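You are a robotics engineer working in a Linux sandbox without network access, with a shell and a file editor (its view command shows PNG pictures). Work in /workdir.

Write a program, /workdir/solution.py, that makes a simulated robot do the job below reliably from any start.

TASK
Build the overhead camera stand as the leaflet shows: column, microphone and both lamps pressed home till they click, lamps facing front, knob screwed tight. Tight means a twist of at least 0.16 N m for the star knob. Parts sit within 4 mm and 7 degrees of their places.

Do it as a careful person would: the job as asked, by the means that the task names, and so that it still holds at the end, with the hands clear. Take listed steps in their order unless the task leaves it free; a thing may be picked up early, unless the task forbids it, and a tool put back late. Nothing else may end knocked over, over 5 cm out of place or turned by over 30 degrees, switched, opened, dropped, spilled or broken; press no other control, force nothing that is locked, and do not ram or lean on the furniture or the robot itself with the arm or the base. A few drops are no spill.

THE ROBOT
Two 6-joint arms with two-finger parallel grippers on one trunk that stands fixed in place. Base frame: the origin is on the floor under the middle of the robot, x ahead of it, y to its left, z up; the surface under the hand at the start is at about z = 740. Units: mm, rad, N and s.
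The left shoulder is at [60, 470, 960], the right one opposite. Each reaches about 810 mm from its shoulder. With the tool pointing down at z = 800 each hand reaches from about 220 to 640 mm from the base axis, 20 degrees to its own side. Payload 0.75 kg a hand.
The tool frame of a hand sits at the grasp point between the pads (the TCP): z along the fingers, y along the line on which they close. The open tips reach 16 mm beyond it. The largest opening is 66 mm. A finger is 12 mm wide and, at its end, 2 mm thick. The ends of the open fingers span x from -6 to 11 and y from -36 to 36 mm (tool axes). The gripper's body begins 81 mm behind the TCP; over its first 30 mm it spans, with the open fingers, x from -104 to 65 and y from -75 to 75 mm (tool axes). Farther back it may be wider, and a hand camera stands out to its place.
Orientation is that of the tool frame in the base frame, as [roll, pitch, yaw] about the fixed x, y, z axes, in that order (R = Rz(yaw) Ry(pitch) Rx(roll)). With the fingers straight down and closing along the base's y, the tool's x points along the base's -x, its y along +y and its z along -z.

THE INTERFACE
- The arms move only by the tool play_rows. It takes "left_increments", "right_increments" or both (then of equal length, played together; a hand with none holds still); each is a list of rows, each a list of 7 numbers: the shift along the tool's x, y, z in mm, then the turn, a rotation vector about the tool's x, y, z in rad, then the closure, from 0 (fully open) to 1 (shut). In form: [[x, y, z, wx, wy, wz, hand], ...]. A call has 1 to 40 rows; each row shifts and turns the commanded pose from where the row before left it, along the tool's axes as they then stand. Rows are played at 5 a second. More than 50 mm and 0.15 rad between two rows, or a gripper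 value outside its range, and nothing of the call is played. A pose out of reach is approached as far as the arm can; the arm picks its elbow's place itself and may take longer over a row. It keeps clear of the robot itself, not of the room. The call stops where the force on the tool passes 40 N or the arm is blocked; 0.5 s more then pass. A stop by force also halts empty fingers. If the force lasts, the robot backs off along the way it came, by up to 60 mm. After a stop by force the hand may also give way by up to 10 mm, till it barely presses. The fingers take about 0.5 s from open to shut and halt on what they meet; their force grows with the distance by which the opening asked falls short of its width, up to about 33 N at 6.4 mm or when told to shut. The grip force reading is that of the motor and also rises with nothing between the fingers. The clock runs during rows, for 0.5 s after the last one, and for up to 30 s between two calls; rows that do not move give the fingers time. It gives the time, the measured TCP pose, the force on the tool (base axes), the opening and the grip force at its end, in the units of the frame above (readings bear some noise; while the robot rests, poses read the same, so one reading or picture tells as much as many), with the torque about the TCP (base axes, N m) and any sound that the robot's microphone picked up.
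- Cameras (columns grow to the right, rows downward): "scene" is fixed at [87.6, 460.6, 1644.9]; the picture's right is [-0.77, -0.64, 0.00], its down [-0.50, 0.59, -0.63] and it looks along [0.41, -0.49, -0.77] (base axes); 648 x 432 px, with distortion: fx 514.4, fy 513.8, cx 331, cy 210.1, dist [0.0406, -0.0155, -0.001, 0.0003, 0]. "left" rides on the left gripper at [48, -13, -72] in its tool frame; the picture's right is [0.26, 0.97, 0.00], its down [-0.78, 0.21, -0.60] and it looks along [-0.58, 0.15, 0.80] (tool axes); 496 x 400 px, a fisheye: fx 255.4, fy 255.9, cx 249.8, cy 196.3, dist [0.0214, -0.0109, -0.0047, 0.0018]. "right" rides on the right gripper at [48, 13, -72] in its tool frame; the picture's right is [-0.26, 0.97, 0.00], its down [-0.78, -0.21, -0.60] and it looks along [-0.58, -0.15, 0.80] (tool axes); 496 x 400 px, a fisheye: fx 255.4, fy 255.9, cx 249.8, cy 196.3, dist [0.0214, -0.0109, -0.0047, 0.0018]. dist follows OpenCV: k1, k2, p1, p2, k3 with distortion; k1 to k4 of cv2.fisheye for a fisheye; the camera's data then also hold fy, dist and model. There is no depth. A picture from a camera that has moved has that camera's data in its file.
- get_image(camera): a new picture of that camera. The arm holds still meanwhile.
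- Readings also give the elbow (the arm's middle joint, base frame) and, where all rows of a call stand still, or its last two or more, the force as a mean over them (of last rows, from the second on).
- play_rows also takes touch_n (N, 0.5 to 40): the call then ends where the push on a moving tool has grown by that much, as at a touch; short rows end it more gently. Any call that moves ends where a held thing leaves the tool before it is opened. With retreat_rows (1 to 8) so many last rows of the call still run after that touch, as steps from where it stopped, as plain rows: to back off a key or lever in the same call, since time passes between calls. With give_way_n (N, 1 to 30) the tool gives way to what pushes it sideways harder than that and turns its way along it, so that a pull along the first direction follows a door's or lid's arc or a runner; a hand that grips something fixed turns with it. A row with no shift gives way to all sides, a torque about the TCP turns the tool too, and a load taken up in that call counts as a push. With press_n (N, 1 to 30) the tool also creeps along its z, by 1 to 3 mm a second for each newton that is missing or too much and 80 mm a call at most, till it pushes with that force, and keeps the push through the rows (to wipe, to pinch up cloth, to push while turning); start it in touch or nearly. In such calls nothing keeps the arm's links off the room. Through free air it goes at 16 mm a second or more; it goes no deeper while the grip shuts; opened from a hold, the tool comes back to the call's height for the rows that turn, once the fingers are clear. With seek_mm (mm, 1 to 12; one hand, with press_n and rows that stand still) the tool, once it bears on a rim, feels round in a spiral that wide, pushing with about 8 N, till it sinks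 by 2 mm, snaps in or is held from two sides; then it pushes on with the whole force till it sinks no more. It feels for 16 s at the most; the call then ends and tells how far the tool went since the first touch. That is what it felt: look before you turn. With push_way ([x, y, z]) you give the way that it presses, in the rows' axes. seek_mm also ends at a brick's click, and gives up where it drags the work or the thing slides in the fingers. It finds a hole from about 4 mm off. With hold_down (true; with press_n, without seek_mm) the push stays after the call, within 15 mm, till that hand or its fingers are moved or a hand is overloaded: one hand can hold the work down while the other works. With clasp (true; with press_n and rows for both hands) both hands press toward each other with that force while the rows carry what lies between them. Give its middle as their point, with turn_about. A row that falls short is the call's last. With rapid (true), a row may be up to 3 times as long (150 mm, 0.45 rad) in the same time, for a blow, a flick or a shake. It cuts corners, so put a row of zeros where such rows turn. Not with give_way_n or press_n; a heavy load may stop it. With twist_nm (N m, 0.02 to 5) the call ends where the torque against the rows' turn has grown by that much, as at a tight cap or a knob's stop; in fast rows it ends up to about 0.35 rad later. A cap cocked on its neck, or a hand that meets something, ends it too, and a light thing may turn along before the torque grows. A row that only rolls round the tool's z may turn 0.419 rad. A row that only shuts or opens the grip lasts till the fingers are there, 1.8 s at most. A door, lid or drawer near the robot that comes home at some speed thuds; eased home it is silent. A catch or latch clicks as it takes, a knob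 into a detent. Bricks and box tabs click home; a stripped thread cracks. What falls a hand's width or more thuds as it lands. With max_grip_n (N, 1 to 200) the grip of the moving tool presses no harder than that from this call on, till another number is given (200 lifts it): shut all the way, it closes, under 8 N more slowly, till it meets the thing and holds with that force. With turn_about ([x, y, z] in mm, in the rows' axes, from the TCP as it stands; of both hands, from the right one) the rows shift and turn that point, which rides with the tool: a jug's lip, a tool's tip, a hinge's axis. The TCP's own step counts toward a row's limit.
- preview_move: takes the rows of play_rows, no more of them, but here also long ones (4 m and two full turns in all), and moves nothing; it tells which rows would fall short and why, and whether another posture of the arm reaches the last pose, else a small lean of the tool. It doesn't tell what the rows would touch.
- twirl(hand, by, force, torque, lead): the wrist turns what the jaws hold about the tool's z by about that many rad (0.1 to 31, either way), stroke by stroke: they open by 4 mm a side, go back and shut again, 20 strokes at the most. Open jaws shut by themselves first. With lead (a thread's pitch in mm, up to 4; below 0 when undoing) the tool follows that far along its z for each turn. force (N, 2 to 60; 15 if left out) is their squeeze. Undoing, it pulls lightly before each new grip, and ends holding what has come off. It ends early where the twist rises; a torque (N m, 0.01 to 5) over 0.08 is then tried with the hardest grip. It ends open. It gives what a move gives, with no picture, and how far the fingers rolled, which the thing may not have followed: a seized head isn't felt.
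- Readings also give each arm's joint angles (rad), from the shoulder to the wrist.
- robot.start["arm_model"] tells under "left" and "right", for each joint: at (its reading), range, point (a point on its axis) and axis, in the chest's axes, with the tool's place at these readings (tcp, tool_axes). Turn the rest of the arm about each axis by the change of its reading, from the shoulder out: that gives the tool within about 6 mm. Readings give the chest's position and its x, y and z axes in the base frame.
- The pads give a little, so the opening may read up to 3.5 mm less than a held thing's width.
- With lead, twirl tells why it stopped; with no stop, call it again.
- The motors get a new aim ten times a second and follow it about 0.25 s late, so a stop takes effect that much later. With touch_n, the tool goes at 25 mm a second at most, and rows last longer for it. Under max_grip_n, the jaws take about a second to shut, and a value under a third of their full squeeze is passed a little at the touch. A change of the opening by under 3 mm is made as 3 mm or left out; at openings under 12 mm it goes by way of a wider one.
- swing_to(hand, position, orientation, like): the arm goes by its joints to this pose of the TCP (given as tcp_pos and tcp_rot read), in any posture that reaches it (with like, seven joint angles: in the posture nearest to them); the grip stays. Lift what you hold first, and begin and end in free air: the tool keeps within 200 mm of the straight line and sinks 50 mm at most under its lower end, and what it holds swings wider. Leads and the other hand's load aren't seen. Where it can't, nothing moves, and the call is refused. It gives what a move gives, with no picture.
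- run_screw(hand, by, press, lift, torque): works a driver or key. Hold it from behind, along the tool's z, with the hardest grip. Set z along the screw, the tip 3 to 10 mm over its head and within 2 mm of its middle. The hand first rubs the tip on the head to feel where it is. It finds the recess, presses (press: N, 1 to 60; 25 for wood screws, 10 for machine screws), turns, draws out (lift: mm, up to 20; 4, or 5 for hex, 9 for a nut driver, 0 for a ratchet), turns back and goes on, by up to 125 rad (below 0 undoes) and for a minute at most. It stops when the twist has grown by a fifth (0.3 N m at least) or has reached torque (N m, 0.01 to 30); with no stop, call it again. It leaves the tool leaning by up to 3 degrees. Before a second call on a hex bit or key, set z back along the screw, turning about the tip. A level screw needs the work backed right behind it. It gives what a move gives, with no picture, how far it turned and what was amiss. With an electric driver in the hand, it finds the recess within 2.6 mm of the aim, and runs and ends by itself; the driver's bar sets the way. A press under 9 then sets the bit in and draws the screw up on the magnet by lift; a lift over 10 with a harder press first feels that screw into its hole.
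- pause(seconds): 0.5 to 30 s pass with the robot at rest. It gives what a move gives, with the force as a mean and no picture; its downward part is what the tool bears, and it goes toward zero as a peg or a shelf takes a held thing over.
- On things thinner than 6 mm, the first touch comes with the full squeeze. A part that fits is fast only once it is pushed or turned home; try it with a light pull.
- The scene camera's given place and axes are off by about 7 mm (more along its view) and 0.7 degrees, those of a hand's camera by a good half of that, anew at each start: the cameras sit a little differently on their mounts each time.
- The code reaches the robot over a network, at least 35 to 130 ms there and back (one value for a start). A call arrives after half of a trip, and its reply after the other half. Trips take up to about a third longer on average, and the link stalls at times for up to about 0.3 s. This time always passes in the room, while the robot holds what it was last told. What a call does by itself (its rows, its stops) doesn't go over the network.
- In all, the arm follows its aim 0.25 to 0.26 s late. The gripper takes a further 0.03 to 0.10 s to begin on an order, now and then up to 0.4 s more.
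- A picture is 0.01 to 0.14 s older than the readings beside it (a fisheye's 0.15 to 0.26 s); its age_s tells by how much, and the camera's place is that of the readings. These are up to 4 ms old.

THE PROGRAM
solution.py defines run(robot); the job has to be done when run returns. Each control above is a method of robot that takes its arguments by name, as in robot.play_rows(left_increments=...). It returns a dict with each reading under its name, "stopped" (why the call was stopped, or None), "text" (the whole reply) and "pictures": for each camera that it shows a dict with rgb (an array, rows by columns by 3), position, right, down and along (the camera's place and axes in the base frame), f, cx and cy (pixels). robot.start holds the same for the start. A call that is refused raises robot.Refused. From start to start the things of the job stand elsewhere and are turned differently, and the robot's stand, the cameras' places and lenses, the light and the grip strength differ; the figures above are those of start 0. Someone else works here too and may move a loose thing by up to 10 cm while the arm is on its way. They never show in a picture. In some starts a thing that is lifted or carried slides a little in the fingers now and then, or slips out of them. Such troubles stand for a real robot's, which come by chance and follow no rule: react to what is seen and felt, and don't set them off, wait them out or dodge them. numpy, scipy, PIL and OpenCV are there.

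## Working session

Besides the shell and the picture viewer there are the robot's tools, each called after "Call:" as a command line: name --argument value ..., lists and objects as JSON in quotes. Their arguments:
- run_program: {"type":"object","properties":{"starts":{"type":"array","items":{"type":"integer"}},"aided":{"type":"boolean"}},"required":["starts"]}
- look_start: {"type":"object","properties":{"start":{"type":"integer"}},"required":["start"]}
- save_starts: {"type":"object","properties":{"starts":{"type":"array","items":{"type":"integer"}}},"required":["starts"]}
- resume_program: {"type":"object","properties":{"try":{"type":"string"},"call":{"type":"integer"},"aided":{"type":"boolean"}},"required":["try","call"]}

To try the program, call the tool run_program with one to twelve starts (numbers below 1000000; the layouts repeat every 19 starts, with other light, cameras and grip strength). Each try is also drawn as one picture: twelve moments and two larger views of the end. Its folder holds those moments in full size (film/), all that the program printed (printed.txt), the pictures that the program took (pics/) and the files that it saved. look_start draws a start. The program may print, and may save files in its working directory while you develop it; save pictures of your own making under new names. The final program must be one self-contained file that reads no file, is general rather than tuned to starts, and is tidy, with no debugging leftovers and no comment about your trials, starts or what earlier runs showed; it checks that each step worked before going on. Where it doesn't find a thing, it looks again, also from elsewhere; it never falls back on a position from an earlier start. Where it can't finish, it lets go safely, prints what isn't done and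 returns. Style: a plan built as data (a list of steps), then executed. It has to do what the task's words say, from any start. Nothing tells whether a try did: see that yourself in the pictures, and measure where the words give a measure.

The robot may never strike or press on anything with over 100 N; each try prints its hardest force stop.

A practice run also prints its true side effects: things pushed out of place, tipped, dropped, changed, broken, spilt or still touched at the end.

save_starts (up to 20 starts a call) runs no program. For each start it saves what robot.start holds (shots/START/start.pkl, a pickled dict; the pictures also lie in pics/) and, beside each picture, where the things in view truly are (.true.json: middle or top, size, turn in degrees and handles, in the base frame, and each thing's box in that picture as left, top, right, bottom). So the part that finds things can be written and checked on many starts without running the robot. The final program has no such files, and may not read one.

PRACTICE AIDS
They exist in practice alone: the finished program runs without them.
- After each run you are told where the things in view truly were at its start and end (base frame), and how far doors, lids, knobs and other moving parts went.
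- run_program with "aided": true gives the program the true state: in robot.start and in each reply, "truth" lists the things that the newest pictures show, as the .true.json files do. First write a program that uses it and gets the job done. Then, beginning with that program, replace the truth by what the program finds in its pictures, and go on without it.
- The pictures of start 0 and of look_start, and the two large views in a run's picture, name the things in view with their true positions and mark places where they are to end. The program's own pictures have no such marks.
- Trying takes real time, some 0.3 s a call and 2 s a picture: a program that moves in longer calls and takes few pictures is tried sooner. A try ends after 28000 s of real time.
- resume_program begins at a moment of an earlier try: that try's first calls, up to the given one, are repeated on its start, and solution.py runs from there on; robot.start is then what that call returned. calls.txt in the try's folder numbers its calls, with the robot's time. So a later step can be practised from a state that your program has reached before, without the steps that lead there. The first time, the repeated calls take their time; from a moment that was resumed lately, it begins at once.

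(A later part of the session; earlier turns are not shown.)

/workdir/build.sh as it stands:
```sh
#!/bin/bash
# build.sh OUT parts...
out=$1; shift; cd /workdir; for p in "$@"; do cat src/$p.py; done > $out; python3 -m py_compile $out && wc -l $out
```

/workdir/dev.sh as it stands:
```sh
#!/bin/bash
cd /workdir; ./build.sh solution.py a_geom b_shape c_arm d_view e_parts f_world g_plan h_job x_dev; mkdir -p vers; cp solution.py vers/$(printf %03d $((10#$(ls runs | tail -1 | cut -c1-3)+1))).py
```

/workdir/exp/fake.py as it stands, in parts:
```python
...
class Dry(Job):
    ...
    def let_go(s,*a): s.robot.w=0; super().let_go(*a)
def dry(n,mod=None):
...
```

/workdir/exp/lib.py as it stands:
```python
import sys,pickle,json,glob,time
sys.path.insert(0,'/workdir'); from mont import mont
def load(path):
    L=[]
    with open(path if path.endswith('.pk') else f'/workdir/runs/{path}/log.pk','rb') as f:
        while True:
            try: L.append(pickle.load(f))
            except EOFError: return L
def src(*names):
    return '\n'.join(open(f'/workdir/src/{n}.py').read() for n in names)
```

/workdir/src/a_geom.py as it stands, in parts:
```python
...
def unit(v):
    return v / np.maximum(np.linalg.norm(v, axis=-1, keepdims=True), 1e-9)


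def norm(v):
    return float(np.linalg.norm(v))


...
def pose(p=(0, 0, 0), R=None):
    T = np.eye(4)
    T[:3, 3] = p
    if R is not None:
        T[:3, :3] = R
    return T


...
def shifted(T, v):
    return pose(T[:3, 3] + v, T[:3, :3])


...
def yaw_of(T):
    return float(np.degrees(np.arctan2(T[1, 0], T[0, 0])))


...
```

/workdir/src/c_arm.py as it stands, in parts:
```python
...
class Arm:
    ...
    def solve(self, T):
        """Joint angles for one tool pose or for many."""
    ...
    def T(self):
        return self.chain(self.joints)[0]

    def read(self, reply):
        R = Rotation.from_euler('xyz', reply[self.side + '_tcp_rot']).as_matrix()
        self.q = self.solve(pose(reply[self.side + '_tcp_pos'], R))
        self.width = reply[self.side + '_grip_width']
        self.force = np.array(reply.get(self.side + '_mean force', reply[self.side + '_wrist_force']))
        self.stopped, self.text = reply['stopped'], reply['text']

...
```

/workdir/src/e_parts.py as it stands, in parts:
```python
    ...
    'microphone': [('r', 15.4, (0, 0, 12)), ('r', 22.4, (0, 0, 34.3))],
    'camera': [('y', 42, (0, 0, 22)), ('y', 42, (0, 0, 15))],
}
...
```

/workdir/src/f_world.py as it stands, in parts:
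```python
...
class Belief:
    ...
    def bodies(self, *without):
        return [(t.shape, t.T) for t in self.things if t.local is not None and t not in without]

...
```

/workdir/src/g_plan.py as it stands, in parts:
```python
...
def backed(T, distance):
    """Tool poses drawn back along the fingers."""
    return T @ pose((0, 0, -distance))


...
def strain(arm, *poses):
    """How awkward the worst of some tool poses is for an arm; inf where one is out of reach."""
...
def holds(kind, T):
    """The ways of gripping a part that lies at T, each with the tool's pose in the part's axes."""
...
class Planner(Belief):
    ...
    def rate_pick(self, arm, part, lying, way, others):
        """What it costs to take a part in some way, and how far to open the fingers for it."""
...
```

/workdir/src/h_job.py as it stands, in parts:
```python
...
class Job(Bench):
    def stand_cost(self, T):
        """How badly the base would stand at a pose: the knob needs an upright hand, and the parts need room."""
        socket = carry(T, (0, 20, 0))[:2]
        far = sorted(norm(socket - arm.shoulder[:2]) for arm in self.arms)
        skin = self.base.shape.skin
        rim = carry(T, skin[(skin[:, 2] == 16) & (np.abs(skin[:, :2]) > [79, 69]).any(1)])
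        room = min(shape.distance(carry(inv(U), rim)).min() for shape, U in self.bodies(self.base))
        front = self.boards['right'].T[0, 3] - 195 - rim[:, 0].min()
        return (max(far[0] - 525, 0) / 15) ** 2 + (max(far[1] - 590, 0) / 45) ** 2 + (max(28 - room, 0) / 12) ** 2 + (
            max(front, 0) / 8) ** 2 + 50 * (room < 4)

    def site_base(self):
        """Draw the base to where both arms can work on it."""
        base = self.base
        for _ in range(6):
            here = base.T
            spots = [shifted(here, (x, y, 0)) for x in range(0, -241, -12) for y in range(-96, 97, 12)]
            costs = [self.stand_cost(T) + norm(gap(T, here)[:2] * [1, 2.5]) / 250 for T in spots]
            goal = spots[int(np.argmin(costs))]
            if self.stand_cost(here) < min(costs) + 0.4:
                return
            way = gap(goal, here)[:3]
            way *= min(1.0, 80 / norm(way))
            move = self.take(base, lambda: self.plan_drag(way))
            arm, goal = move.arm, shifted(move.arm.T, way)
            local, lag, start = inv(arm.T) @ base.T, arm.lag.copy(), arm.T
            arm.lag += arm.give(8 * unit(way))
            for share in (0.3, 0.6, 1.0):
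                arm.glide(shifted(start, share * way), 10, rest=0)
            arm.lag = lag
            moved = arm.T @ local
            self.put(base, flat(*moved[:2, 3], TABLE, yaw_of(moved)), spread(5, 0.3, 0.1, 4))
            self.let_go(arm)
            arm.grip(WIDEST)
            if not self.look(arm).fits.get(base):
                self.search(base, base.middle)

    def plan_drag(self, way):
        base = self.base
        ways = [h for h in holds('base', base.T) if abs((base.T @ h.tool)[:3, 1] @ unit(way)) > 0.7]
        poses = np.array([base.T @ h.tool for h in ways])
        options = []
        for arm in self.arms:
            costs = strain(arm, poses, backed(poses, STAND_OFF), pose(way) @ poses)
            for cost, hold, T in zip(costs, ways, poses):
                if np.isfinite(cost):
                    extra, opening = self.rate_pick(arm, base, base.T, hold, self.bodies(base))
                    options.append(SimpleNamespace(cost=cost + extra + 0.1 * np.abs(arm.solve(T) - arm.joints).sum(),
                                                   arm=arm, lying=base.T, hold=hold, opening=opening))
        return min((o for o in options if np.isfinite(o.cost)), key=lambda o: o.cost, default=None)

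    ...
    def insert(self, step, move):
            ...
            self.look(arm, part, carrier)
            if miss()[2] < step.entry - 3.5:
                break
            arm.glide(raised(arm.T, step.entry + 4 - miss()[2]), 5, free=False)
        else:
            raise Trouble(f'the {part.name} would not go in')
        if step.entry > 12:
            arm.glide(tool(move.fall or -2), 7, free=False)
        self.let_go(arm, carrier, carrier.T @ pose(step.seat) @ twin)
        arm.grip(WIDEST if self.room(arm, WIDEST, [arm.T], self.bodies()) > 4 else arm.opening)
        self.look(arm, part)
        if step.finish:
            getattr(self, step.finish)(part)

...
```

```bash
cd /workdir && python3 - <<'E'
p='/workdir/src/h_job.py'; s=open(p).read()
s=s.replace("self.let_go(arm, carrier, carrier.T @ pose(step.seat) @ twin)","self.let_go(arm, carrier, carrier.T @ pose(step.seat))")
open(p,'w').write(s)
p='/workdir/src/e_parts.py'; s=open(p).read()
s=s.replace("('y', 42, (0, 0, 22))","('y', 42, (0, 0, 23.5))")
open(p,'w').write(s)
E
cd exp; (python3 fake.py 0 1 2 3 4 5 6 7 8 9 > ../tmp/f1.txt & python3 fake.py 10 11 12 13 14 15 16 17 18 > ../tmp/f2.txt; wait); cat ../tmp/f1.txt ../tmp/f2.txt | sed 's/rows.*looks[0-9]* //'
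```

```text
0 12s  ba:L2(40,40) ba:L1(32,32) ba:L0(16,16) [531. -23.]->[359.2 -28.7] c3.4 ba:R0(0,0) co:L0(16,16) shsp:L3(16,16)f30 laba:L2(16,16)f18w36 lela:L0(0,0) rila:L6(-24,-24) losp:L0(16,16) bo:R1(8,8)w36 kn:R0(8,8) co:R1(16,16) mi:R0(0,0)w22 ca:R1(0,0)
1 1s  FAIL Trouble('the base cannot be gripped')
2 44s  ba:R0(16,16) [441. -59.]->[361.3 -65.6] c0.6 ba:R0(0,0) co:L1(24,24) FAIL Trouble('the short spacer cannot be gripped')
3 13s  ba:L2(32,32) ba:L0(16,16) [503.  17.]->[344.7  40.5] c0.0 ba:R0(0,0) co:L0(0,0) shsp:L3(8,8)f30 laba:L1(0,0)w31 lela:L0(0,0) rila:L1(16,16) losp:L1(8,8) bo:R1(16,16)w31 kn:R0(16,16) co:R3(24,24) mi:R1(8,8)w22 ca:R2(8,8)
4 29s  ba:R1(24,24) ba:R0(8,8) [510. -80.]->[358.2 -61.9] c0.4 ba:R0(0,0) co:L1(24,24) shsp:L3(32,32)f6 laba:L2(24,24)f12w36 lela:L0(0,0) rila:L3(0,0)DETOUR rila:R2(24,24) losp:L1(24,24) bo:R1(0,0)w36 kn:R0(0,0) co:R2(-24,17) mi:R6(-40,45)w22 ca:R1(0,0)
5 17s  ba:R1(24,24) ba:R0(8,8) [479. -48.]->[327.3 -29.4] c0.0 ba:R0(0,0) co:L0(8,8) shsp:L3(24,24)f30 laba:L2(24,24)w31 lela:L0(0,0) rila:L5(-24,-24) losp:L1(16,16) bo:R1(0,0)w31 kn:R0(0,0) co:R1(8,8) mi:R7(8,-77)w22 ca:R1(0,0)
6 29s  ba:R1(32,32) ba:R0(16,16) [523. -67.]->[364.4 -45.8] c0.5 ba:R0(0,0) co:L1(24,24) shsp:L3(32,32)f6 laba:L2(24,24)f12w36 lela:L0(0,0) rila:L4(0,0)DETOUR rila:R4(40,40) losp:L1(24,24) bo:R1(0,0)w36 kn:R0(8,8) co:R1(8,8) mi:R6(-24,61)w22 ca:R1(0,0)
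7 14s  ba:R0(8,8) ba:R0(0,0) [ 470. -139.]->[315.5 -97.6] c0.7 ba:R0(0,0) co:L1(24,24) shsp:L3(32,32)f6 laba:L2(24,24)f12w36 lela:L0(0,0) rila:R3(24,24) losp:L1(24,24) bo:R1(0,0)w36 kn:R0(0,0) co:R5(-40,50) mi:R6(-32,53)w22 ca:R1(0,0)
8 16s  ba:R1(32,32) ba:R0(24,24) [476.  24.]->[324.3  30.6] c0.0 ba:R0(0,0) co:L0(0,0) shsp:L3(0,0)f36 laba:L1(0,0)w31 lela:L0(0,0) rila:L1(16,16) losp:L0(0,0) bo:R1(16,16)w31 kn:R1(16,16) co:R4(-40,50) mi:R8(8,-76)w22 ca:R2(8,8)
9 15s  ba:R0(16,16) ba:R0(8,8) [443. -30.]->[327.3 -22.8] c0.0 ba:R0(0,0) co:L1(8,8) shsp:L3(16,16)f30 laba:L1(16,16)w31 lela:L0(0,0) rila:L2(32,32) losp:L1(16,16) bo:R1(0,0)w31 kn:R0(0,0) co:R2(-24,17) mi:R6(-40,44)w22 ca:R1(0,0)
10 13s  ba:R2(40,40) ba:R1(32,32) ba:L0(8,8) [548. -14.]->[396.1  63.6] c2.7 ba:R0(16,16) co:L0(16,16) shsp:L3(32,32)f6 laba:L1(8,8)w31 lela:L0(0,0) rila:L1(16,16) losp:L1(16,16) bo:R2(32,32)w31 kn:R2(24,24) co:R5(-32,58) mi:R6(-24,61)w22 ca:R3(24,24)
11 12s  ba:L1(16,16) ba:L0(8,8) [478.  73.]->[318.  73.] c0.2 ba:R0(0,0) co:L0(0,0) shsp:L2(0,0)f36 laba:L1(0,0)w31 lela:L0(0,0) rila:L0(0,0) losp:L0(0,0) bo:R1(24,24)w31 kn:R1(16,16) co:R2(-8,30) mi:R1(16,16)w22 ca:R2(16,16)
12 18s  ba:L0(16,16) ba:L0(8,8) [478.  91.]->[319.4  69.8] c0.2 ba:R0(0,0) co:L0(0,0) shsp:L2(0,0)f36 laba:L1(0,0)w31 lela:L0(0,0) rila:L0(0,0) losp:L0(0,0) bo:R2(24,24)w31 kn:R1(24,24) co:R4(40,40) mi:R6(-40,45)w22 ca:R2(8,8)
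13 19s  ba:L0(16,16) ba:L0(8,8) [467.  69.]->[307.  69.] c0.1 ba:R0(0,0) co:L0(0,0) shsp:L2(0,0)f36 laba:L1(0,0)w31 lela:L0(0,0) rila:L0(0,0) losp:L0(0,0) bo:R1(24,24)w31 kn:R1(16,16) co:R4(32,32) mi:R5(-48,37)w22 ca:R2(8,8)
14 1s  FAIL Trouble('the base cannot be gripped')
15 14s  ba:R2(40,40) ba:R1(24,24) ba:R0(8,8) [528. -15.]->[344.8 -30.2] c0.6 ba:R0(0,0) co:L1(16,16) shsp:L3(16,16)f30 laba:L2(24,24)w31 lela:L0(0,0) rila:L5(40,40) losp:L1(16,16) bo:R1(0,0)w36 kn:R0(8,8) co:R1(8,8) mi:R0(0,0)w22 ca:R1(0,0)
16 36s  ba:R0(16,16) ba:R0(8,8) [ 493. -111.]->[357.1 -61.7] c0.5 ba:R0(0,0) co:L1(24,24) shsp:L4(32,32)f6 laba:L3(32,32)w36 lela:L0(8,8) rila:L2(0,0)DETOUR rila:R2(24,24) losp:L2(32,32) bo:R1(0,0)w36 kn:R0(0,0) co:R1(8,8) mi:R6(-40,45)w22 ca:R1(0,0)
17 17s  ba:L1(24,24) ba:L0(8,8) [449.  20.]->[333.4  28. ] c0.0 ba:R0(0,0) co:L0(0,0) shsp:L2(0,0)f36 laba:L1(0,0)w31 lela:L0(0,0) rila:L2(24,24) losp:L0(0,0) bo:R1(16,16)w31 kn:R0(16,16) co:R2(24,24) mi:R8(8,-77)w22 ca:R1(0,0)
18 1s  FAIL Trouble('the base cannot be gripped')
```

```bash
cd /workdir/exp; cat > d1.py <<'E'
from fake import *
for n in (1,14,18):
    j=dry(n); b=j.base; print(b.T[:2,3],yaw_of(b.T),[t.T[:2,3] for t in j.boards.values()])
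    for h in holds('base',b.T):
        P=b.T@h.tool
        for a in j.arms:
            if strain(a,P)<9: print(a.side[0],P[:3,1],P[:3,2],strain(a,P).round(1),strain(a,backed(P,45)).round(1),strain(a,shifted(P,(-80,0,0))).round(1),j.rate_pick(a,b,b.T,h,j.bodies(b)))
E
python3 d1.py | cut -c1-150 | awk 'NR<14 || /FAIL/ {print; n=0; next} n++<1'
```

```text
1 1s rows31 calls2 looks0  FAIL Trouble('the base cannot be gripped')
[544. -27.] -80.0 [array([556., 250.]), array([ 526., -270.])]
r [-0.2  1.   0. ] [ 0.9  0.2 -0.4] 3.8 3.0 3.1 (0.0, 55.6)
r [-0.2  1.   0. ] [ 0.8  0.1 -0.6] 2.9 2.2 2.3 (0.0, 55.6)
r [-0.2  1.   0. ] [ 0.7  0.1 -0.7] 2.3 1.6 1.7 (0.0, 55.6)
r [-0.2  1.   0. ] [ 0.6  0.1 -0.8] 2.0 1.1 1.1 (0.0, 55.6)
r [ 0.2 -1.   0. ] [ 0.5  0.1 -0.8] 2.9 1.8 1.5 (0.0, 55.6)
r [ 0.2 -1.   0. ] [ 0.6  0.1 -0.8] 2.7 1.9 1.7 (0.0, 55.6)
r [ 0.2 -1.   0. ] [ 0.7  0.1 -0.7] 2.9 2.2 2.1 (0.0, 55.6)
r [ 0.2 -1.   0. ] [ 0.8  0.1 -0.6] 3.4 2.7 2.7 (inf, 48.6)
r [ 0.2 -1.   0. ] [ 0.9  0.2 -0.4] 4.2 3.4 3.4 (inf, 48.6)
14 1s rows44 calls2 looks0  FAIL Trouble('the base cannot be gripped')
[550. -35.] -95.0 [array([558., 261.]), array([ 515., -270.])]
18 1s rows41 calls2 looks0  FAIL Trouble('the base cannot be gripped')
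[524.  15.] -94.0 [array([465., 280.]), array([ 465., -220.])]
```

```bash
cd /workdir && python3 - <<'E'
p='/workdir/src/h_job.py'; s=open(p).read()
s=s.replace("ways = [h for h in holds('base', base.T) if abs((base.T @ h.tool)[:3, 1] @ unit(way)) > 0.7]","ways = holds('base', base.T)")
s=s.replace('''                    options.append(SimpleNamespace(cost=cost + extra + 0.1 * np.abs(arm.solve(T) - arm.joints).sum(),
                                                   arm=arm, lying=base.T, hold=hold, opening=opening))''','''                    firm = abs(T[:3, 1] @ unit(way)) > 0.7
                    cost += extra + 4 * (not firm) + 0.1 * np.abs(arm.solve(T) - arm.joints).sum()
                    options.append(SimpleNamespace(cost=cost, arm=arm, lying=base.T, hold=hold, opening=opening, firm=firm))''')
s=s.replace("            arm, goal = move.arm, shifted(move.arm.T, way)\n","            arm, way = move.arm, way if move.firm else way * min(1.0, 40 / norm(way))\n")
s=s.replace("max(far[0] - 525, 0) / 15","max(far[0] - 532, 0) / 12")
open(p,'w').write(s)
E
./dev.sh
```

```text
1882 solution.py
```

Call:
run_program --starts '[11,17,15,9]' --aided true

```text
start 11: the program ran to its end; ended at 810 s after 522 calls; force stops 3, the hardest at 41 N; side effects: cs knob is still touched; picture: runs/010_start11/film.png
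truly, at the start (base frame, mm): camera stand base middle [478.0, 73.0, 766.0], turned -102.0 degrees; battery pack middle [414.0, -337.0, 777.0], turned 6.0 degrees; short spacer middle [543.0, 314.0, 769.0], turned -82.0 degrees; lamp bar middle [454.0, 372.0, 779.0], turned -82.0 degrees; long spacer middle [533.0, 383.0, 778.0], turned -82.0 degrees; camera boom middle [421.0, -90.0, 781.0], turned -90.0 degrees; counterweight middle [342.0, -313.0, 760.0], turned 123.0 degrees; small camera middle [340.0, -230.0, 766.0], turned -90.0 degrees; square column middle [523.0, 452.0, 824.0], turned -82.0 degrees; little lamp middle [369.0, 405.0, 776.0], turned -82.0 degrees; little lamp middle [381.0, 316.0, 776.0], turned -82.0 degrees; star knob middle [410.0, -170.0, 771.0], turned -90.0 degrees; microphone middle [420.0, -245.0, 781.0], turned -90.0 degrees; column parts board middle [449.0, 371.0, 753.0], turned -82.0 degrees; boom parts board middle [415.0, -170.0, 753.0], turned -90.0 degrees
truly, at the end (base frame, mm): camera stand base middle [319.0, 79.0, 766.0], turned -108.0 degrees; battery pack middle [262.0, 46.0, 795.0], turned 73.0 degrees; short spacer middle [338.0, 72.0, 803.0], turned -107.0 degrees; lamp bar middle [338.0, 73.0, 827.0], turned -108.0 degrees; long spacer middle [339.0, 72.0, 860.0], turned -108.0 degrees; camera boom middle [311.0, 81.0, 894.0], turned -108.0 degrees; counterweight middle [342.0, -313.0, 760.0], turned 123.0 degrees; small camera middle [340.0, -230.0, 766.0], turned -90.0 degrees; square column middle [338.0, 73.0, 838.0], turned -108.0 degrees; little lamp middle [363.0, 147.0, 844.0], turned -108.0 degrees; little lamp middle [314.0, -1.0, 844.0], turned -109.0 degrees; star knob middle [335.0, 79.0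, 932.0], turned -26.0 degrees; boom parts board middle [415.0, -169.0, 753.0], turned -90.0 degrees; column parts board middle [449.0, 371.0, 753.0], turned -82.0 degrees; blue drape middle [615.0, 663.0, 758.0], its own corners [[581.0, 676.0, 741.0], [516.0, 603.0, 759.0], [674.0, 651.0, 741.0], [635.0, 747.0, 741.0]], 28% lying open
FAILED knob Trouble('the knob would not go in')

start 17: the program ran to its end; ended at 1180 s after 607 calls; force stops 4, the hardest at 42 N; side effects: none; picture: runs/010_start17/film.png
truly, at the start (base frame, mm): camera stand base middle [449.0, 20.0, 766.0], turned -81.0 degrees; battery pack middle [500.0, -290.0, 781.0], turned -90.0 degrees; short spacer middle [517.0, 247.0, 769.0], turned -85.0 degrees; lamp bar middle [431.0, 310.0, 779.0], turned -85.0 degrees; long spacer middle [511.0, 317.0, 778.0], turned -85.0 degrees; camera boom middle [421.0, -140.0, 781.0], turned -90.0 degrees; counterweight middle [500.0, -220.0, 770.0], turned -90.0 degrees; small camera middle [340.0, -280.0, 766.0], turned -90.0 degrees; square column middle [504.0, 387.0, 824.0], turned -85.0 degrees; little lamp middle [347.0, 347.0, 776.0], turned -85.0 degrees; little lamp middle [356.0, 258.0, 776.0], turned -85.0 degrees; star knob middle [429.0, -230.0, 771.0], turned 171.0 degrees; microphone middle [401.0, -285.0, 768.0], turned -27.0 degrees; column parts board middle [426.0, 309.0, 753.0], turned -85.0 degrees; boom parts board middle [415.0, -220.0, 753.0], turned -90.0 degrees
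truly, at the end (base frame, mm): camera stand base middle [344.0, 29.0, 766.0], turned -82.0 degrees; battery pack middle [306.0, -25.0, 795.0], turned -82.0 degrees; short spacer middle [364.0, 32.0, 803.0], turned -172.0 degrees; lamp bar middle [364.0, 32.0, 827.0], turned -82.0 degrees; long spacer middle [364.0, 32.0, 860.0], turned -174.0 degrees; camera boom middle [335.0, 28.0, 895.0], turned -83.0 degrees; counterweight middle [424.0, 39.0, 904.0], turned -63.0 degrees; small camera middle [253.0, 18.0, 893.0], turned -83.0 degrees; little lamp middle [354.0, 109.0, 844.0], turned -82.0 degrees; little lamp middle [375.0, -46.0, 844.0], turned -84.0 degrees; star knob middle [364.0, 32.0, 923.0], turned 7.0 degrees; microphone middle [309.0, 25.0, 914.0], turned -95.0 degrees; column parts board middle [426.0, 309.0, 753.0], turned -85.0 degrees; boom parts board middle [415.0, -220.0, 753.0], turned -90.0 degrees; blue drape middle [615.0, 613.0, 758.0], its own corners [[581.0, 626.0, 741.0], [516.0, 553.0, 759.0], [674.0, 601.0, 741.0], [635.0, 697.0, 741.0]], 28% lying open

start 15: the program ran to its end; ended at 455 s after 290 calls; force stops 1, the hardest at 42 N; side effects: cs short is still touched; picture: runs/010_start15/film.png
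truly, at the start (base frame, mm): camera stand base middle [528.0, -15.0, 766.0], turned -97.0 degrees; battery pack middle [550.0, -340.0, 781.0], turned -90.0 degrees; short spacer middle [586.0, 185.0, 769.0], turned -86.0 degrees; lamp bar middle [501.0, 250.0, 779.0], turned -86.0 degrees; long spacer middle [581.0, 255.0, 778.0], turned -86.0 degrees; camera boom middle [471.0, -190.0, 781.0], turned -90.0 degrees; counterweight middle [445.0, -439.0, 752.0], turned -15.0 degrees; small camera middle [390.0, -330.0, 766.0], turned -90.0 degrees; square column middle [577.0, 325.0, 824.0], turned -86.0 degrees; little lamp middle [419.0, 290.0, 776.0], turned -86.0 degrees; little lamp middle [424.0, 200.0, 776.0], turned -86.0 degrees; star knob middle [460.0, -270.0, 771.0], turned -90.0 degrees; microphone middle [470.0, -345.0, 781.0], turned -90.0 degrees; boom parts board middle [465.0, -270.0, 753.0], turned -90.0 degrees; column parts board middle [496.0, 250.0, 753.0], turned -86.0 degrees
truly, at the end (base frame, mm): camera stand base middle [350.0, -32.0, 766.0], turned -100.0 degrees; battery pack middle [298.0, -71.0, 795.0], turned -100.0 degrees; short spacer middle [368.0, -34.0, 918.0], turned -104.0 degrees; lamp bar middle [501.0, 250.0, 779.0], turned -86.0 degrees; long spacer middle [581.0, 255.0, 778.0], turned -86.0 degrees; camera boom middle [471.0, -190.0, 781.0], turned -90.0 degrees; counterweight middle [445.0, -439.0, 752.0], turned -15.0 degrees; small camera middle [390.0, -330.0, 766.0], turned -90.0 degrees; square column middle [369.0, -35.0, 838.0], turned 170.0 degrees; little lamp middle [418.0, 290.0, 776.0], turned -86.0 degrees; little lamp middle [424.0, 200.0, 776.0], turned -86.0 degrees; star knob middle [460.0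, -270.0, 771.0], turned -90.0 degrees; microphone middle [470.0, -345.0, 781.0], turned -90.0 degrees; boom parts board middle [465.0, -270.0, 753.0], turned -90.0 degrees; column parts board middle [496.0, 250.0, 753.0], turned -86.0 degrees
FAILED short spacer Trouble('the short spacer would not go in')

start 9: the program ran to its end; ended at 966 s after 588 calls; force stops 2, the hardest at 40 N; side effects: cs mic on the floor; picture: runs/010_start9/film.png
truly, at the start (base frame, mm): camera stand base middle [443.0, -30.0, 766.0], turned -106.0 degrees; battery pack middle [500.0, -340.0, 781.0], turned -90.0 degrees; short spacer middle [532.0, 185.0, 769.0], turned -81.0 degrees; lamp bar middle [441.0, 241.0, 779.0], turned -81.0 degrees; long spacer middle [520.0, 254.0, 778.0], turned -81.0 degrees; camera boom middle [421.0, -190.0, 781.0], turned -90.0 degrees; counterweight middle [319.0, -412.0, 760.0], turned -55.0 degrees; small camera middle [340.0, -330.0, 766.0], turned -90.0 degrees; square column middle [509.0, 323.0, 824.0], turned -81.0 degrees; little lamp middle [355.0, 272.0, 776.0], turned -81.0 degrees; little lamp middle [370.0, 184.0, 776.0], turned -81.0 degrees; star knob middle [410.0, -270.0, 771.0], turned -90.0 degrees; microphone middle [436.0, -327.0, 768.0], turned -159.0 degrees; boom parts board middle [415.0, -270.0, 753.0], turned -90.0 degrees; column parts board middle [436.0, 240.0, 753.0], turned -81.0 degrees; leaflet middle [690.0, -227.0, 873.0], turned -90.0 degrees
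truly, at the end (base frame, mm): camera stand base middle [368.0, -11.0, 766.0], turned -87.0 degrees; battery pack middle [326.0, -62.0, 795.0], turned -87.0 degrees; short spacer middle [389.0, -10.0, 803.0], turned -87.0 degrees; lamp bar middle [389.0, -10.0, 827.0], turned -87.0 degrees; long spacer middle [383.0, 88.0, 762.0], turned -85.0 degrees; camera boom middle [317.0, -12.0, 818.0], turned 160.0 degrees; counterweight middle [554.0, -2.0, 757.0], turned -85.0 degrees; small camera middle [224.0, -26.0, 759.0], turned 86.0 degrees; square column middle [388.0, -10.0, 838.0], turned -87.0 degrees; little lamp middle [384.0, 68.0, 844.0], turned -87.0 degrees; little lamp middle [393.0, -88.0, 845.0], turned -90.0 degrees; star knob middle [228.0, 530.0, 758.0], turned 64.0 degrees; boom parts board middle [415.0, -270.0, 753.0], turned -90.0 degrees; column parts board middle [435.0, 241.0, 753.0], turned -80.0 degrees; blue drape middle [615.0, 563.0, 758.0], its own corners [[581.0, 576.0, 741.0], [516.0, 503.0, 759.0], [674.0, 551.0, 741.0], [635.0, 647.0, 741.0]], 28% lying open
```

```bash
cd /workdir
cut -c1-210 runs/010_start17/notes.txt | head -130
```

```text
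[6 8s]   choose right board True 0.74 [ 415.  -225.3  740. ] t0.0 y87.7
[8 12s] look r 
[10 16s] look r 
[12 20s] look r 
[12 20s]   choose base True 0.56 [454.1  13.7 739.9] t0.0 y-81.6
[16 30s]   choose left board True 0.78 [429.9 304.9 740. ] t0.0 y7.5
[18 33s] look l 
[20 37s] look l 
[22 42s] look l base 0.70*0.95 sh0.7 s2
[22 42s]   choose boom True 0.65 [ 450.5 -141.5  765.5] t0.3 y-90.4
[22 42s]   choose lamp bar True 0.71 [432.1 308.3 766.1] t0.4 y-84.8
[22 42s]   choose camera True 0.66 [ 338.8 -280.5  758.2] t0.4 y-90.3
[22 42s]   choose column True 0.51 [505.6 385.  744.3] t0.1 y-85.3
[22 42s]   choose left lamp True 0.69 [348.9 345.5 757.7] t0.5 y-85.5
[22 42s]   choose right lamp True 0.68 [357.  255.7 757.8] t0.4 y-84.6
[22 42s]   choose battery True 0.62 [ 499.2 -291.6  743.5] t0.1 y-90.0
[22 42s]   choose knob False 0.04 
[22 42s]   choose counterweight True 0.76 [ 499.5 -221.5  757.9] t0.1 y-90.4
[22 42s]   choose short spacer True 0.64 [518.9 245.4 757.4] t0.6 y-84.2
[22 42s]   choose long spacer True 0.62 [512.6 315.1 757.7] t0.4 y-84.0
[22 42s]   choose microphone False 0.16 
[22 42s]   choose knob True 0.69 [ 428.2 -230.8  757.1] t0.4 y2.6
[22 42s]   choose microphone True 0.38 [ 420.2 -296.3  765.1] t84.9 y-116.8
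[22 42s] offsets [ 14.3  -5.9   1.3 -47.5  -3.9  54.5] [-11.2  -2.1   1.1  20.1  10.7 -25. ] [ 6.   0.1 -0.6] [-0.8 -1.8  6.5] leaflet 550.25
[22 42s] == base [450.2  17.7 739.9] t0.1 y-81.3
[24 49s] look l base 0.68*0.98 sh0.7 s3
[28 54s] look l base 0.62*0.96 sh0.6 s1
[32 61s] take base left cost 0.6 w39.6 c[ 0 20 36] open55.6 fall0 last0 lean 24/24 read w40.0 [450.1  18.1 740.9] t0.3 y-81.4
[40 73s] look l base 0.65*0.96 sh0.6 s2
[42 77s] look l base 0.69*0.98 sh0.7 s1
[49 86s] look l base 0.74*0.93 sh0.6 s1
[53 92s] take base left cost 0.1 w39.6 c[ 0 20 36] open55.6 fall0 last0 lean 8/8 read w40.0 [363.9  24.9 740.6] t0.4 y-81.8
[61 101s] look l base 0.63*0.99 sh0.6 s1
[61 101s] base at [343.6  29.1 740.3] t0.1 y-81.8 0.0
[61 101s] == battery cpu 12
[64 114s] look r base 0.74*0.97 sh0.4 s0; battery 0.77*0.80 sh0.8 s1
[71 122s] look r battery 0.79*0.81 sh0.9 s0
[74 127s] take battery right cost 0.3 w22 c[ 0  0 56] open38 fall0 lastTrue lean 0/0 read w21.4 [ 499.  -291.5  743.5] t0.2 y-90.2
[75 129s]   contact r short [2.  1.5 1.8] at [ 497.2 -290.   839.8] F [-0.4  0.2 -3.8] w 21.4
[76 129s] look r battery 0.72*0.85 sh0.9 s2 hand[ 1.8 -0.   9.4][ -0.4  -1.  -57.3]
[78 136s] look r base 0.73*0.95 sh0.4 s2; battery 0.79*0.89 sh0.8 s1 miss[ 4.2 -1.1 30.2] t0.6 y-1.2 ERR[-0.1 -2.8  0.6] tt1/0 hand[2.9 0.4 8.5][  0.4  -0.9 -57.3]
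[84 142s] look r base 0.77*0.95 sh0.4 s1; battery 0.89*0.89 sh0.8 s1 miss[ 1.6  1.2 21.1] t0.2 y-1.1 ERR[ 0.6 -2.3  1.5] tt1/0 hand[2.9 0.1 7.4][  0.5  -0.8 -57.3]
[90 148s] look r base 0.75*0.98 sh0.4 s1; battery 0.88*0.89 sh0.8 s1 miss[ 1.8  1.2 21.6] t0.2 y0.0 ERR[-0.2 -2.   1.9] tt1/0 hand[2.9 0.2 7.6][  0.4  -0.8 -57.3]
[96 154s] look r base 0.79*0.99 sh0.4 s0; battery 0.81*0.90 sh0.8 s2 miss[ 1.   2.3 21.3] t0.5 y0.4 ERR[ 0.2 -2.3  0.6] tt0/0 hand[2.9 0.2 8.1][  0.6  -0.7 -57.3]
[97 157s]   contact r short [ 4.  -3.   0.9] at [302.9 -21.8 824. ] F [-0.5  1.4  0.7] w 21.4
[98 157s] look r base 0.80*0.95 sh0.5 s0; battery 0.84*0.92 sh0.8 s2 miss[-1.8 -1.2  4.1] t0.4 y-0.3 ERR[-0.6 -2.3  0.5] tt1/0 hand[ 2.9 -0.1  8.1][ -0.2  -0.5 -57.3]
[99 159s]   contact r short [ 2.6 -2.4 -5.1] at [304.1 -22.5 823.1] F [-2.2 -1.2 15.7] w 21.4
[104 165s] look r base 0.72*0.94 sh0.7 s1; battery 0.87*0.93 sh1.0 s3 miss[-1.1 -0.2  3.3] t0.4 y0.7 ERR[ 0.1 -0.2  1.3] tt0/0
[104 165s] == column cpu 15
[107 176s] look l column 0.73*0.65 sh0.9 s1
[110 179s] look l column 0.76*0.60 sh0.9 s0
[112 183s] take column left cost 0.2 w20 c[  0   0 100] open36 fall0 lastTrue lean 0/1 read w19.2 [505.3 384.7 744.5] t0.2 y-85.1
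[113 185s]   contact l short [1.5 0.1 1.7] at [506.8 384.1 884. ] F [-0.2  0.1 -3.6] w 19.2
[114 185s] look l column 0.73*0.48 sh0.8 s1 hand[3.8 0.1 8.8][  0.6  -0.3 -57.3]
[116 192s] look l base 0.67*0.96 sh0.6 s1; column 0.81*0.61 sh0.8 s1 miss[-1.1 -1.5 44.7] t0.2 y0.1 ERR[-0.8 -0.4  0.7] tt1/0 hand[4.  0.  8.5][  0.7  -0.3 -57.3]
[122 199s] look l base 0.68*0.96 sh0.6 s2; column 0.77*0.61 sh0.7 s1 miss[-2.1 -0.6 39.4] t0.1 y0.6 ERR[-0.2 -0.8  1.4] tt1/0 hand[3.9 0.  8.4][  0.9  -0.3 -57.3]
[128 205s] look l base 0.67*0.97 sh0.6 s1; column 0.78*0.61 sh0.7 s2 miss[-2.9  0.6 39. ] t0.6 y0.7 ERR[-0.3 -0.6  2. ] tt1/0 hand[ 4.3 -0.1  8.4][  0.4  -0.1 -57.3]
[134 211s] look l base 0.61*0.98 sh0.7 s0; column 0.80*0.60 sh0.7 s1 miss[ 1.9  1.5 41.4] t0.7 y0.1 ERR[-0.3 -0.7  2.4] tt0/0 hand[ 4.3 -0.1  8.3][  0.8  -0.2 -57.3]
[135 214s]   contact l short [ 0.3  1.  -0.5] at [362.6  25.  888.5] F [ 0.8 -1.4  1. ] w 19.2
[136 214s] look l base 0.70*0.98 sh0.6 s1; column 0.78*0.59 sh0.7 s1 miss[ 0.1 -0.4 24.3] t0.1 y0.7 ERR[-0.2 -0.6  2.3] tt1/0 hand[ 4.3 -0.1  8.1][  0.3  -0.1 -57.3]
[137 216s]   contact l short [-0.2  1.1 -7.2] at [363.   25.1 869.1] F [-0.2  0.  14.1] w 19.2
[142 222s] look l base 0.67*0.98 sh0.7 s1; column 0.78*0.85 sh0.8 s3 miss[-0.2 -0.5  3.7] t0.4 y0.8 ERR[ 0.1 -0.6  0.8] tt0/0
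[142 222s] press column
[144 225s] look l base 0.67*0.98 sh0.7 s1; column 0.74*0.70 sh0.9 s1 miss[ 0.  -0.6  3.8] t0.5 y0.7 ERR[ 0.2 -0.7  0.8] tt0/0
[151 235s]   contact l short [-0.2  1.8 -2.1] at [364.   27.3 923.3] F [ 3.6 -5.9  2.5] w 10.6
[152 237s]   contact l short [ -1.2   2.2 -10.4] at [363.8  28.6 923.1] F [ 2.3 -5.5 15.9] w 10.6
[153 238s]   contact l short [ -2.    3.5 -18.8] at [363.3  29.2 923. ] F [ 3.5 -4.7 20.3] w 10.6
[154 239s]   contact l short [ -2.8   4.7 -27. ] at [362.8  30.  922.8] F [ 1.1 -3.2 25.2] w 10.6
[155 241s]    < play_rows heard: snap
[155 241s]   contact l short [ -4.8   7.1 -34.7] at [363.3  29.7 922.1] F [ 2.9 -6.3 28.1] w 10.6
[156 242s]   contact l short [ -6.3   9.3 -43. ] at [363.3  29.8 922.1] F [ 3.6 -7.6 31.7] w 10.6
[157 243s]    < play_rows stopped in row 3 (left hand): the force on the tool passed its limit at 40 N (the readings are from after the stop); the commanded pose is now the measured one
[157 243s]   contact l short [ -7.8  12.  -51.1] at [363.1  29.4 922. ] F [ 1.  -2.8  1.5] w 10.6
[159 246s]   contact l short [  0.8  -0.9 -11.5] at [362.3  29.9 963.2] F [-0.8  0.7 -2.7] w 10.6
[161 248s] look l base 0.68*0.98 sh0.7 s1; column 0.66*0.66 sh0.8 s1 miss[-0.2 -0.6  3.8] t0.5 y0.6 ERR[-0.  -0.8  1.9] tt0/0
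[161 248s] == short spacer cpu 19
[163 255s] look l short spacer 0.86*0.98 sh1.0 s0
[170 265s] look l short spacer 0.81*0.98 sh1.0 s1
[173 270s] take short spacer left cost 2.5 w29.6 c[ 0  0 15] open45.6 fall36 lastTrue lean 0/1 read w28.8 [518.3 245.3 757.6] t0.8 y-84.5
[174 272s]   contact l short [ 1.9 -0.9  0.9] at [519.1 246.  811.7] F [-0.4  0.3 -2.8] w 28.8
[175 272s] look l short spacer 0.74*0.98 sh0.7 s1 hand[3.5 0.1 7.5][  1.9  -0.3 -57.3]
[177 280s] look l base 0.66*0.97 sh0.7 s1; column 0.90*0.49 sh0.6 s0; short spacer 0.74*0.93 sh0.7 s1 miss[ -2.9   3.  138.5] t1.1 y0.6 ERR[ 0.1  0.6 -1.5] tt2/0 hand[ 3.6 -0.1  7.3][  1.9  -0.3 -57.3]
[182 286s] look l base 0.71*0.97 sh0.6 s1; column NONE; short spacer 0.75*0.93 sh0.7 s0 miss[ -1.1  -0.3 114.1] t0.3 y-0.1 ERR[ 0.  -0.3 -0.9] tt2/0 hand[ 3.7 -0.1  7.2][  1.8  -0.2 -57.3]
[188 292s] look l base 0.72*0.97 sh0.7 s1; column NONE; short spacer 0.74*0.91 sh0.7 s0 miss[ -0.4   0.4 114.4] t0.1 y0.3 ERR[ 0.7  0.4 -0.6] tt2/0 hand[ 3.7 -0.   7.1][  1.6  -0.2 -57.3]
[189 295s]   contact l short [ 0.3  1.3 -1.9] at [362.9  26.9 917.1] F [ 2.6 -3.2  3. ] w 28.8
[190 295s] look l base 0.72*0.97 sh0.6 s1; column NONE; short spacer 0.76*0.95 sh0.7 s0 miss[-0.1 -0.4 99.8] t0.3 y-0.2 ERR[-0.  -0.2 -1.2] tt1/0 hand[ 3.7 -0.1  7.2][  1.7  -0.2 -57.3]
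[191 299s]   contact l short [ 0.   1.3 -1.3] at [363.1  27.  854.5] F [ 2.3 -3.7  2.6] w 28.8
[196 305s] look l base 0.66*0.96 sh0.6 s1; short spacer 0.82*0.95 sh0.6 s1 miss[0.2 0.4 0.3] t0.4 y-0.5 ERR[-1.2 -0.5  2.3] tt0/0
[196 305s] == lamp bar cpu 25
[198 314s] look l lamp bar 0.79*0.87 sh1.0 s1
[202 318s] look l lamp bar 0.78*0.84 sh0.9 s1
[206 324s] take lamp bar left cost 1.1 w31 c[ 0  0 22] open47 fall0 lastTrue lean 0/1 read w30.4 [432.3 307.9 766.1] t0.6 y-84.9
[207 326s]   contact l short [-0.1  0.2 -0.7] at [435.2 307.4 829.5] F [-0.4  0.2 -4.5] w 30.4
[208 326s] look l lamp bar 0.77*0.83 sh0.8 s0 hand[3.3 0.  8.8][  0.5  -0.2 -57.3]
[210 334s] look l base 0.78*0.95 sh0.5 s1; column 0.90*0.35 sh0.5 s1; lamp bar 0.78*0.95 sh0.8 s0 miss[ -3.9   2.6 113.9] t0.9 y0.8 ERR[-0.4  1.1 -2.1] tt1/0 hand[3.3 0.1 8.8][  0.4  -0.2 -57.3]
[216 340s] look l base 0.74*0.96 sh0.5 s1; column NONE; lamp bar 0.79*0.91 sh0.8 s0 miss[-0.1  0.6 93. ] t0.2 y0.1 ERR[-0.7  0.8 -2. ] tt1/0 hand[3.3 0.1 8.9][  0.5  -0.2 -57.3]
[217 344s]   contact l short [-0.2 -0.7  1.8] at [365.2  31.4 922.4] F [ 0.3 -0.8 -0.1] w 30.4
[218 344s] look l base 0.66*0.95 sh0.5 s1; column NONE; lamp bar 0.77*0.92 sh0.8 s0 miss[-0.5  0.6 74. ] t0.3 y-0.2 ERR[-0.3  0.5 -2. ] tt1/0 hand[3.3 0.2 8.9][  0.6  -0.1 -57.3]
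[219 348s]   contact l short [-0.5 -0.2 -0.3] at [365.5  31.2 846.6] F [ 1.  -1.1  0.1] w 30.4
[224 354s] look l base 0.64*0.96 sh0.4 s1; lamp bar 0.85*0.94 sh0.9 s2 miss[ 0.3  0.9 -3. ] t0.3 y0.4 ERR[-0.8  1.  -1. ] tt0/0
[224 354s] == left lamp cpu 28
[226 361s] look l left lamp 0.87*0.98 sh1.0 s1
[229 364s] look l left lamp 0.92*0.98 sh1.0 s1
[233 370s] take left lamp left cost 0.3 w36 c[ 0  0 22] open52 fall0 lastTrue lean 0/0 read w34.9 [348.6 345.5 757.7] t0.3 y-85.0
[234 373s]   contact l short [-0.6  0.9 -2.6] at [354.8 343.9 823.3] F [-0.4  0.3 -3.5] w 34.9
[235 373s] look l left lamp 0.93*0.97 sh0.8 s1 hand[5.5 0.3 8.7][ -0.2  -0.2 -57.3]
[237 379s] look l base 0.67*1.00 sh0.2 s1; lamp bar 0.75*0.90 sh0.6 s3; left lamp 0.92*0.98 sh0.8 s0 miss[-0.6  3.2 20.2] t1.0 y0.9 ERR[ 0.2 -0.   0.3] tt1/0 hand[5.6 0.3 8.6][ -0.3  -0.2 -57.3]
[243 385s] look l base 0.65*0.99 sh0.3 s1; lamp bar 0.79*0.88 sh0.6 s1; left lamp 0.89*0.99 sh0.8 s0 miss[-0.3  0.1 12. ] t0.4 y0.1 ERR[ 0.6 -0.7  0.7] tt0/0 hand[5.6 0.3 8.6][ -0.3  -0.2 -57.3]
[244 388s]   contact l short [-0.3  0.1 -1.3] at [355.8 108.4 854.8] F [-0.7  2.6 10.2] w 34.9
[245 388s] look l base 0.67*0.99 sh0.3 s1; lamp bar 0.74*0.83 sh0.5 s1; left lamp 0.89*0.98 sh0.8 s0 miss[ 0.1  0.4 -0.9] t0.2 y0.1 ERR[ 0.  -0.2 -0.3] tt1/2 hand[5.6 0.3 8.6][ -0.3  -0.2 -57.3]
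[250 395s] look l base 0.64*1.00 sh0.3 s1; left lamp 0.91*0.98 sh1.0 s1 miss[-0.7  0.3 -0.6] t1.2 y-0.1 ERR[-0.2 -0.4  0. ] tt2/2
[250 395s] press left lamp
[252 400s] look l base 0.73*0.95 sh0.5 s1; left lamp 0.78*0.94 sh1.0 s1 miss[-0.5  0.3 -0.5] t1.3 y-0.2 ERR[-0.1 -0.4  0.1] tt2/2
[259 409s]   contact l short [-2.2  2.2 -3.6] at [355.1 105.5 879.8] F [ 1.1 -0.7  1.5] w 0.0
[260 411s]   contact l short [-2.9  3.4 -7.8] at [354.  106.7 877.3] F [ 2.8 -3.2 10.2] w 0.0
[261 412s]   contact l short [ -5.1   5.8 -14.2] at [354.2 106.7 877.1] F [ 2.1 -2.3 16.4] w 0.0
[262 413s]   contact l short [ -7.    7.9 -20.6] at [354.1 107.  877. ] F [ 2.8 -3.  20.5] w 0.0
[263 415s]   contact l short [ -8.9   9.7 -26.4] at [353.9 107.8 876.4] F [ 5.  -5.1 24. ] w 0.0
[264 416s]    < play_rows heard: snap
[264 416s]   contact l short [-10.9  12.6 -32.3] at [353.8 107.5 875.9] F [ 5.8 -6.8 30.4] w 0.0
[265 417s]   contact l short [-13.   15.2 -38.5] at [353.8 107.6 875.8] F [ 8.7 -8.9 37.2] w 0.0
[266 418s]    < play_rows stopped in row 3 (left hand): the force on the tool passed its limit at 42 N (the readings are from after the stop); the commanded pose is now the measured one
[266 418s]   contact l short [-15.8  17.  -45. ] at [354.3 108.6 876.1] F [-0.9  0.3  2.5] w 0.0
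[268 422s]   contact l short [ 0.3 -0.1  1.8] at [354.1 108.5 902.8] F [-0.4  0.1 -2.5] w 0.0
[270 423s] look l base 0.75*0.95 sh0.5 s1; left lamp 0.72*0.94 sh1.0 s1 miss[-0.4  0.1 -0.6] t1.5 y-0.2 ERR[-1.  -0.5  1. ] tt2/2
[270 423s] == right lamp cpu 32
[272 430s] look l right lamp 0.88*0.96 sh1.0 s1
[277 435s] look l right lamp 0.90*0.97 sh1.0 s1
[279 439s] take right lamp left cost 2.5 w36 c[ 0  0 22] open52 fall0 lastTrue lean 24/24 read w34.9 [356.7 256.1 757.6] t0.6 y-84.7
[280 441s]   contact l short [ 0.5 -1.1  0.5] at [356.2 256.3 820.6] F [-0.5  0.5 -3.2] w 34.9
```

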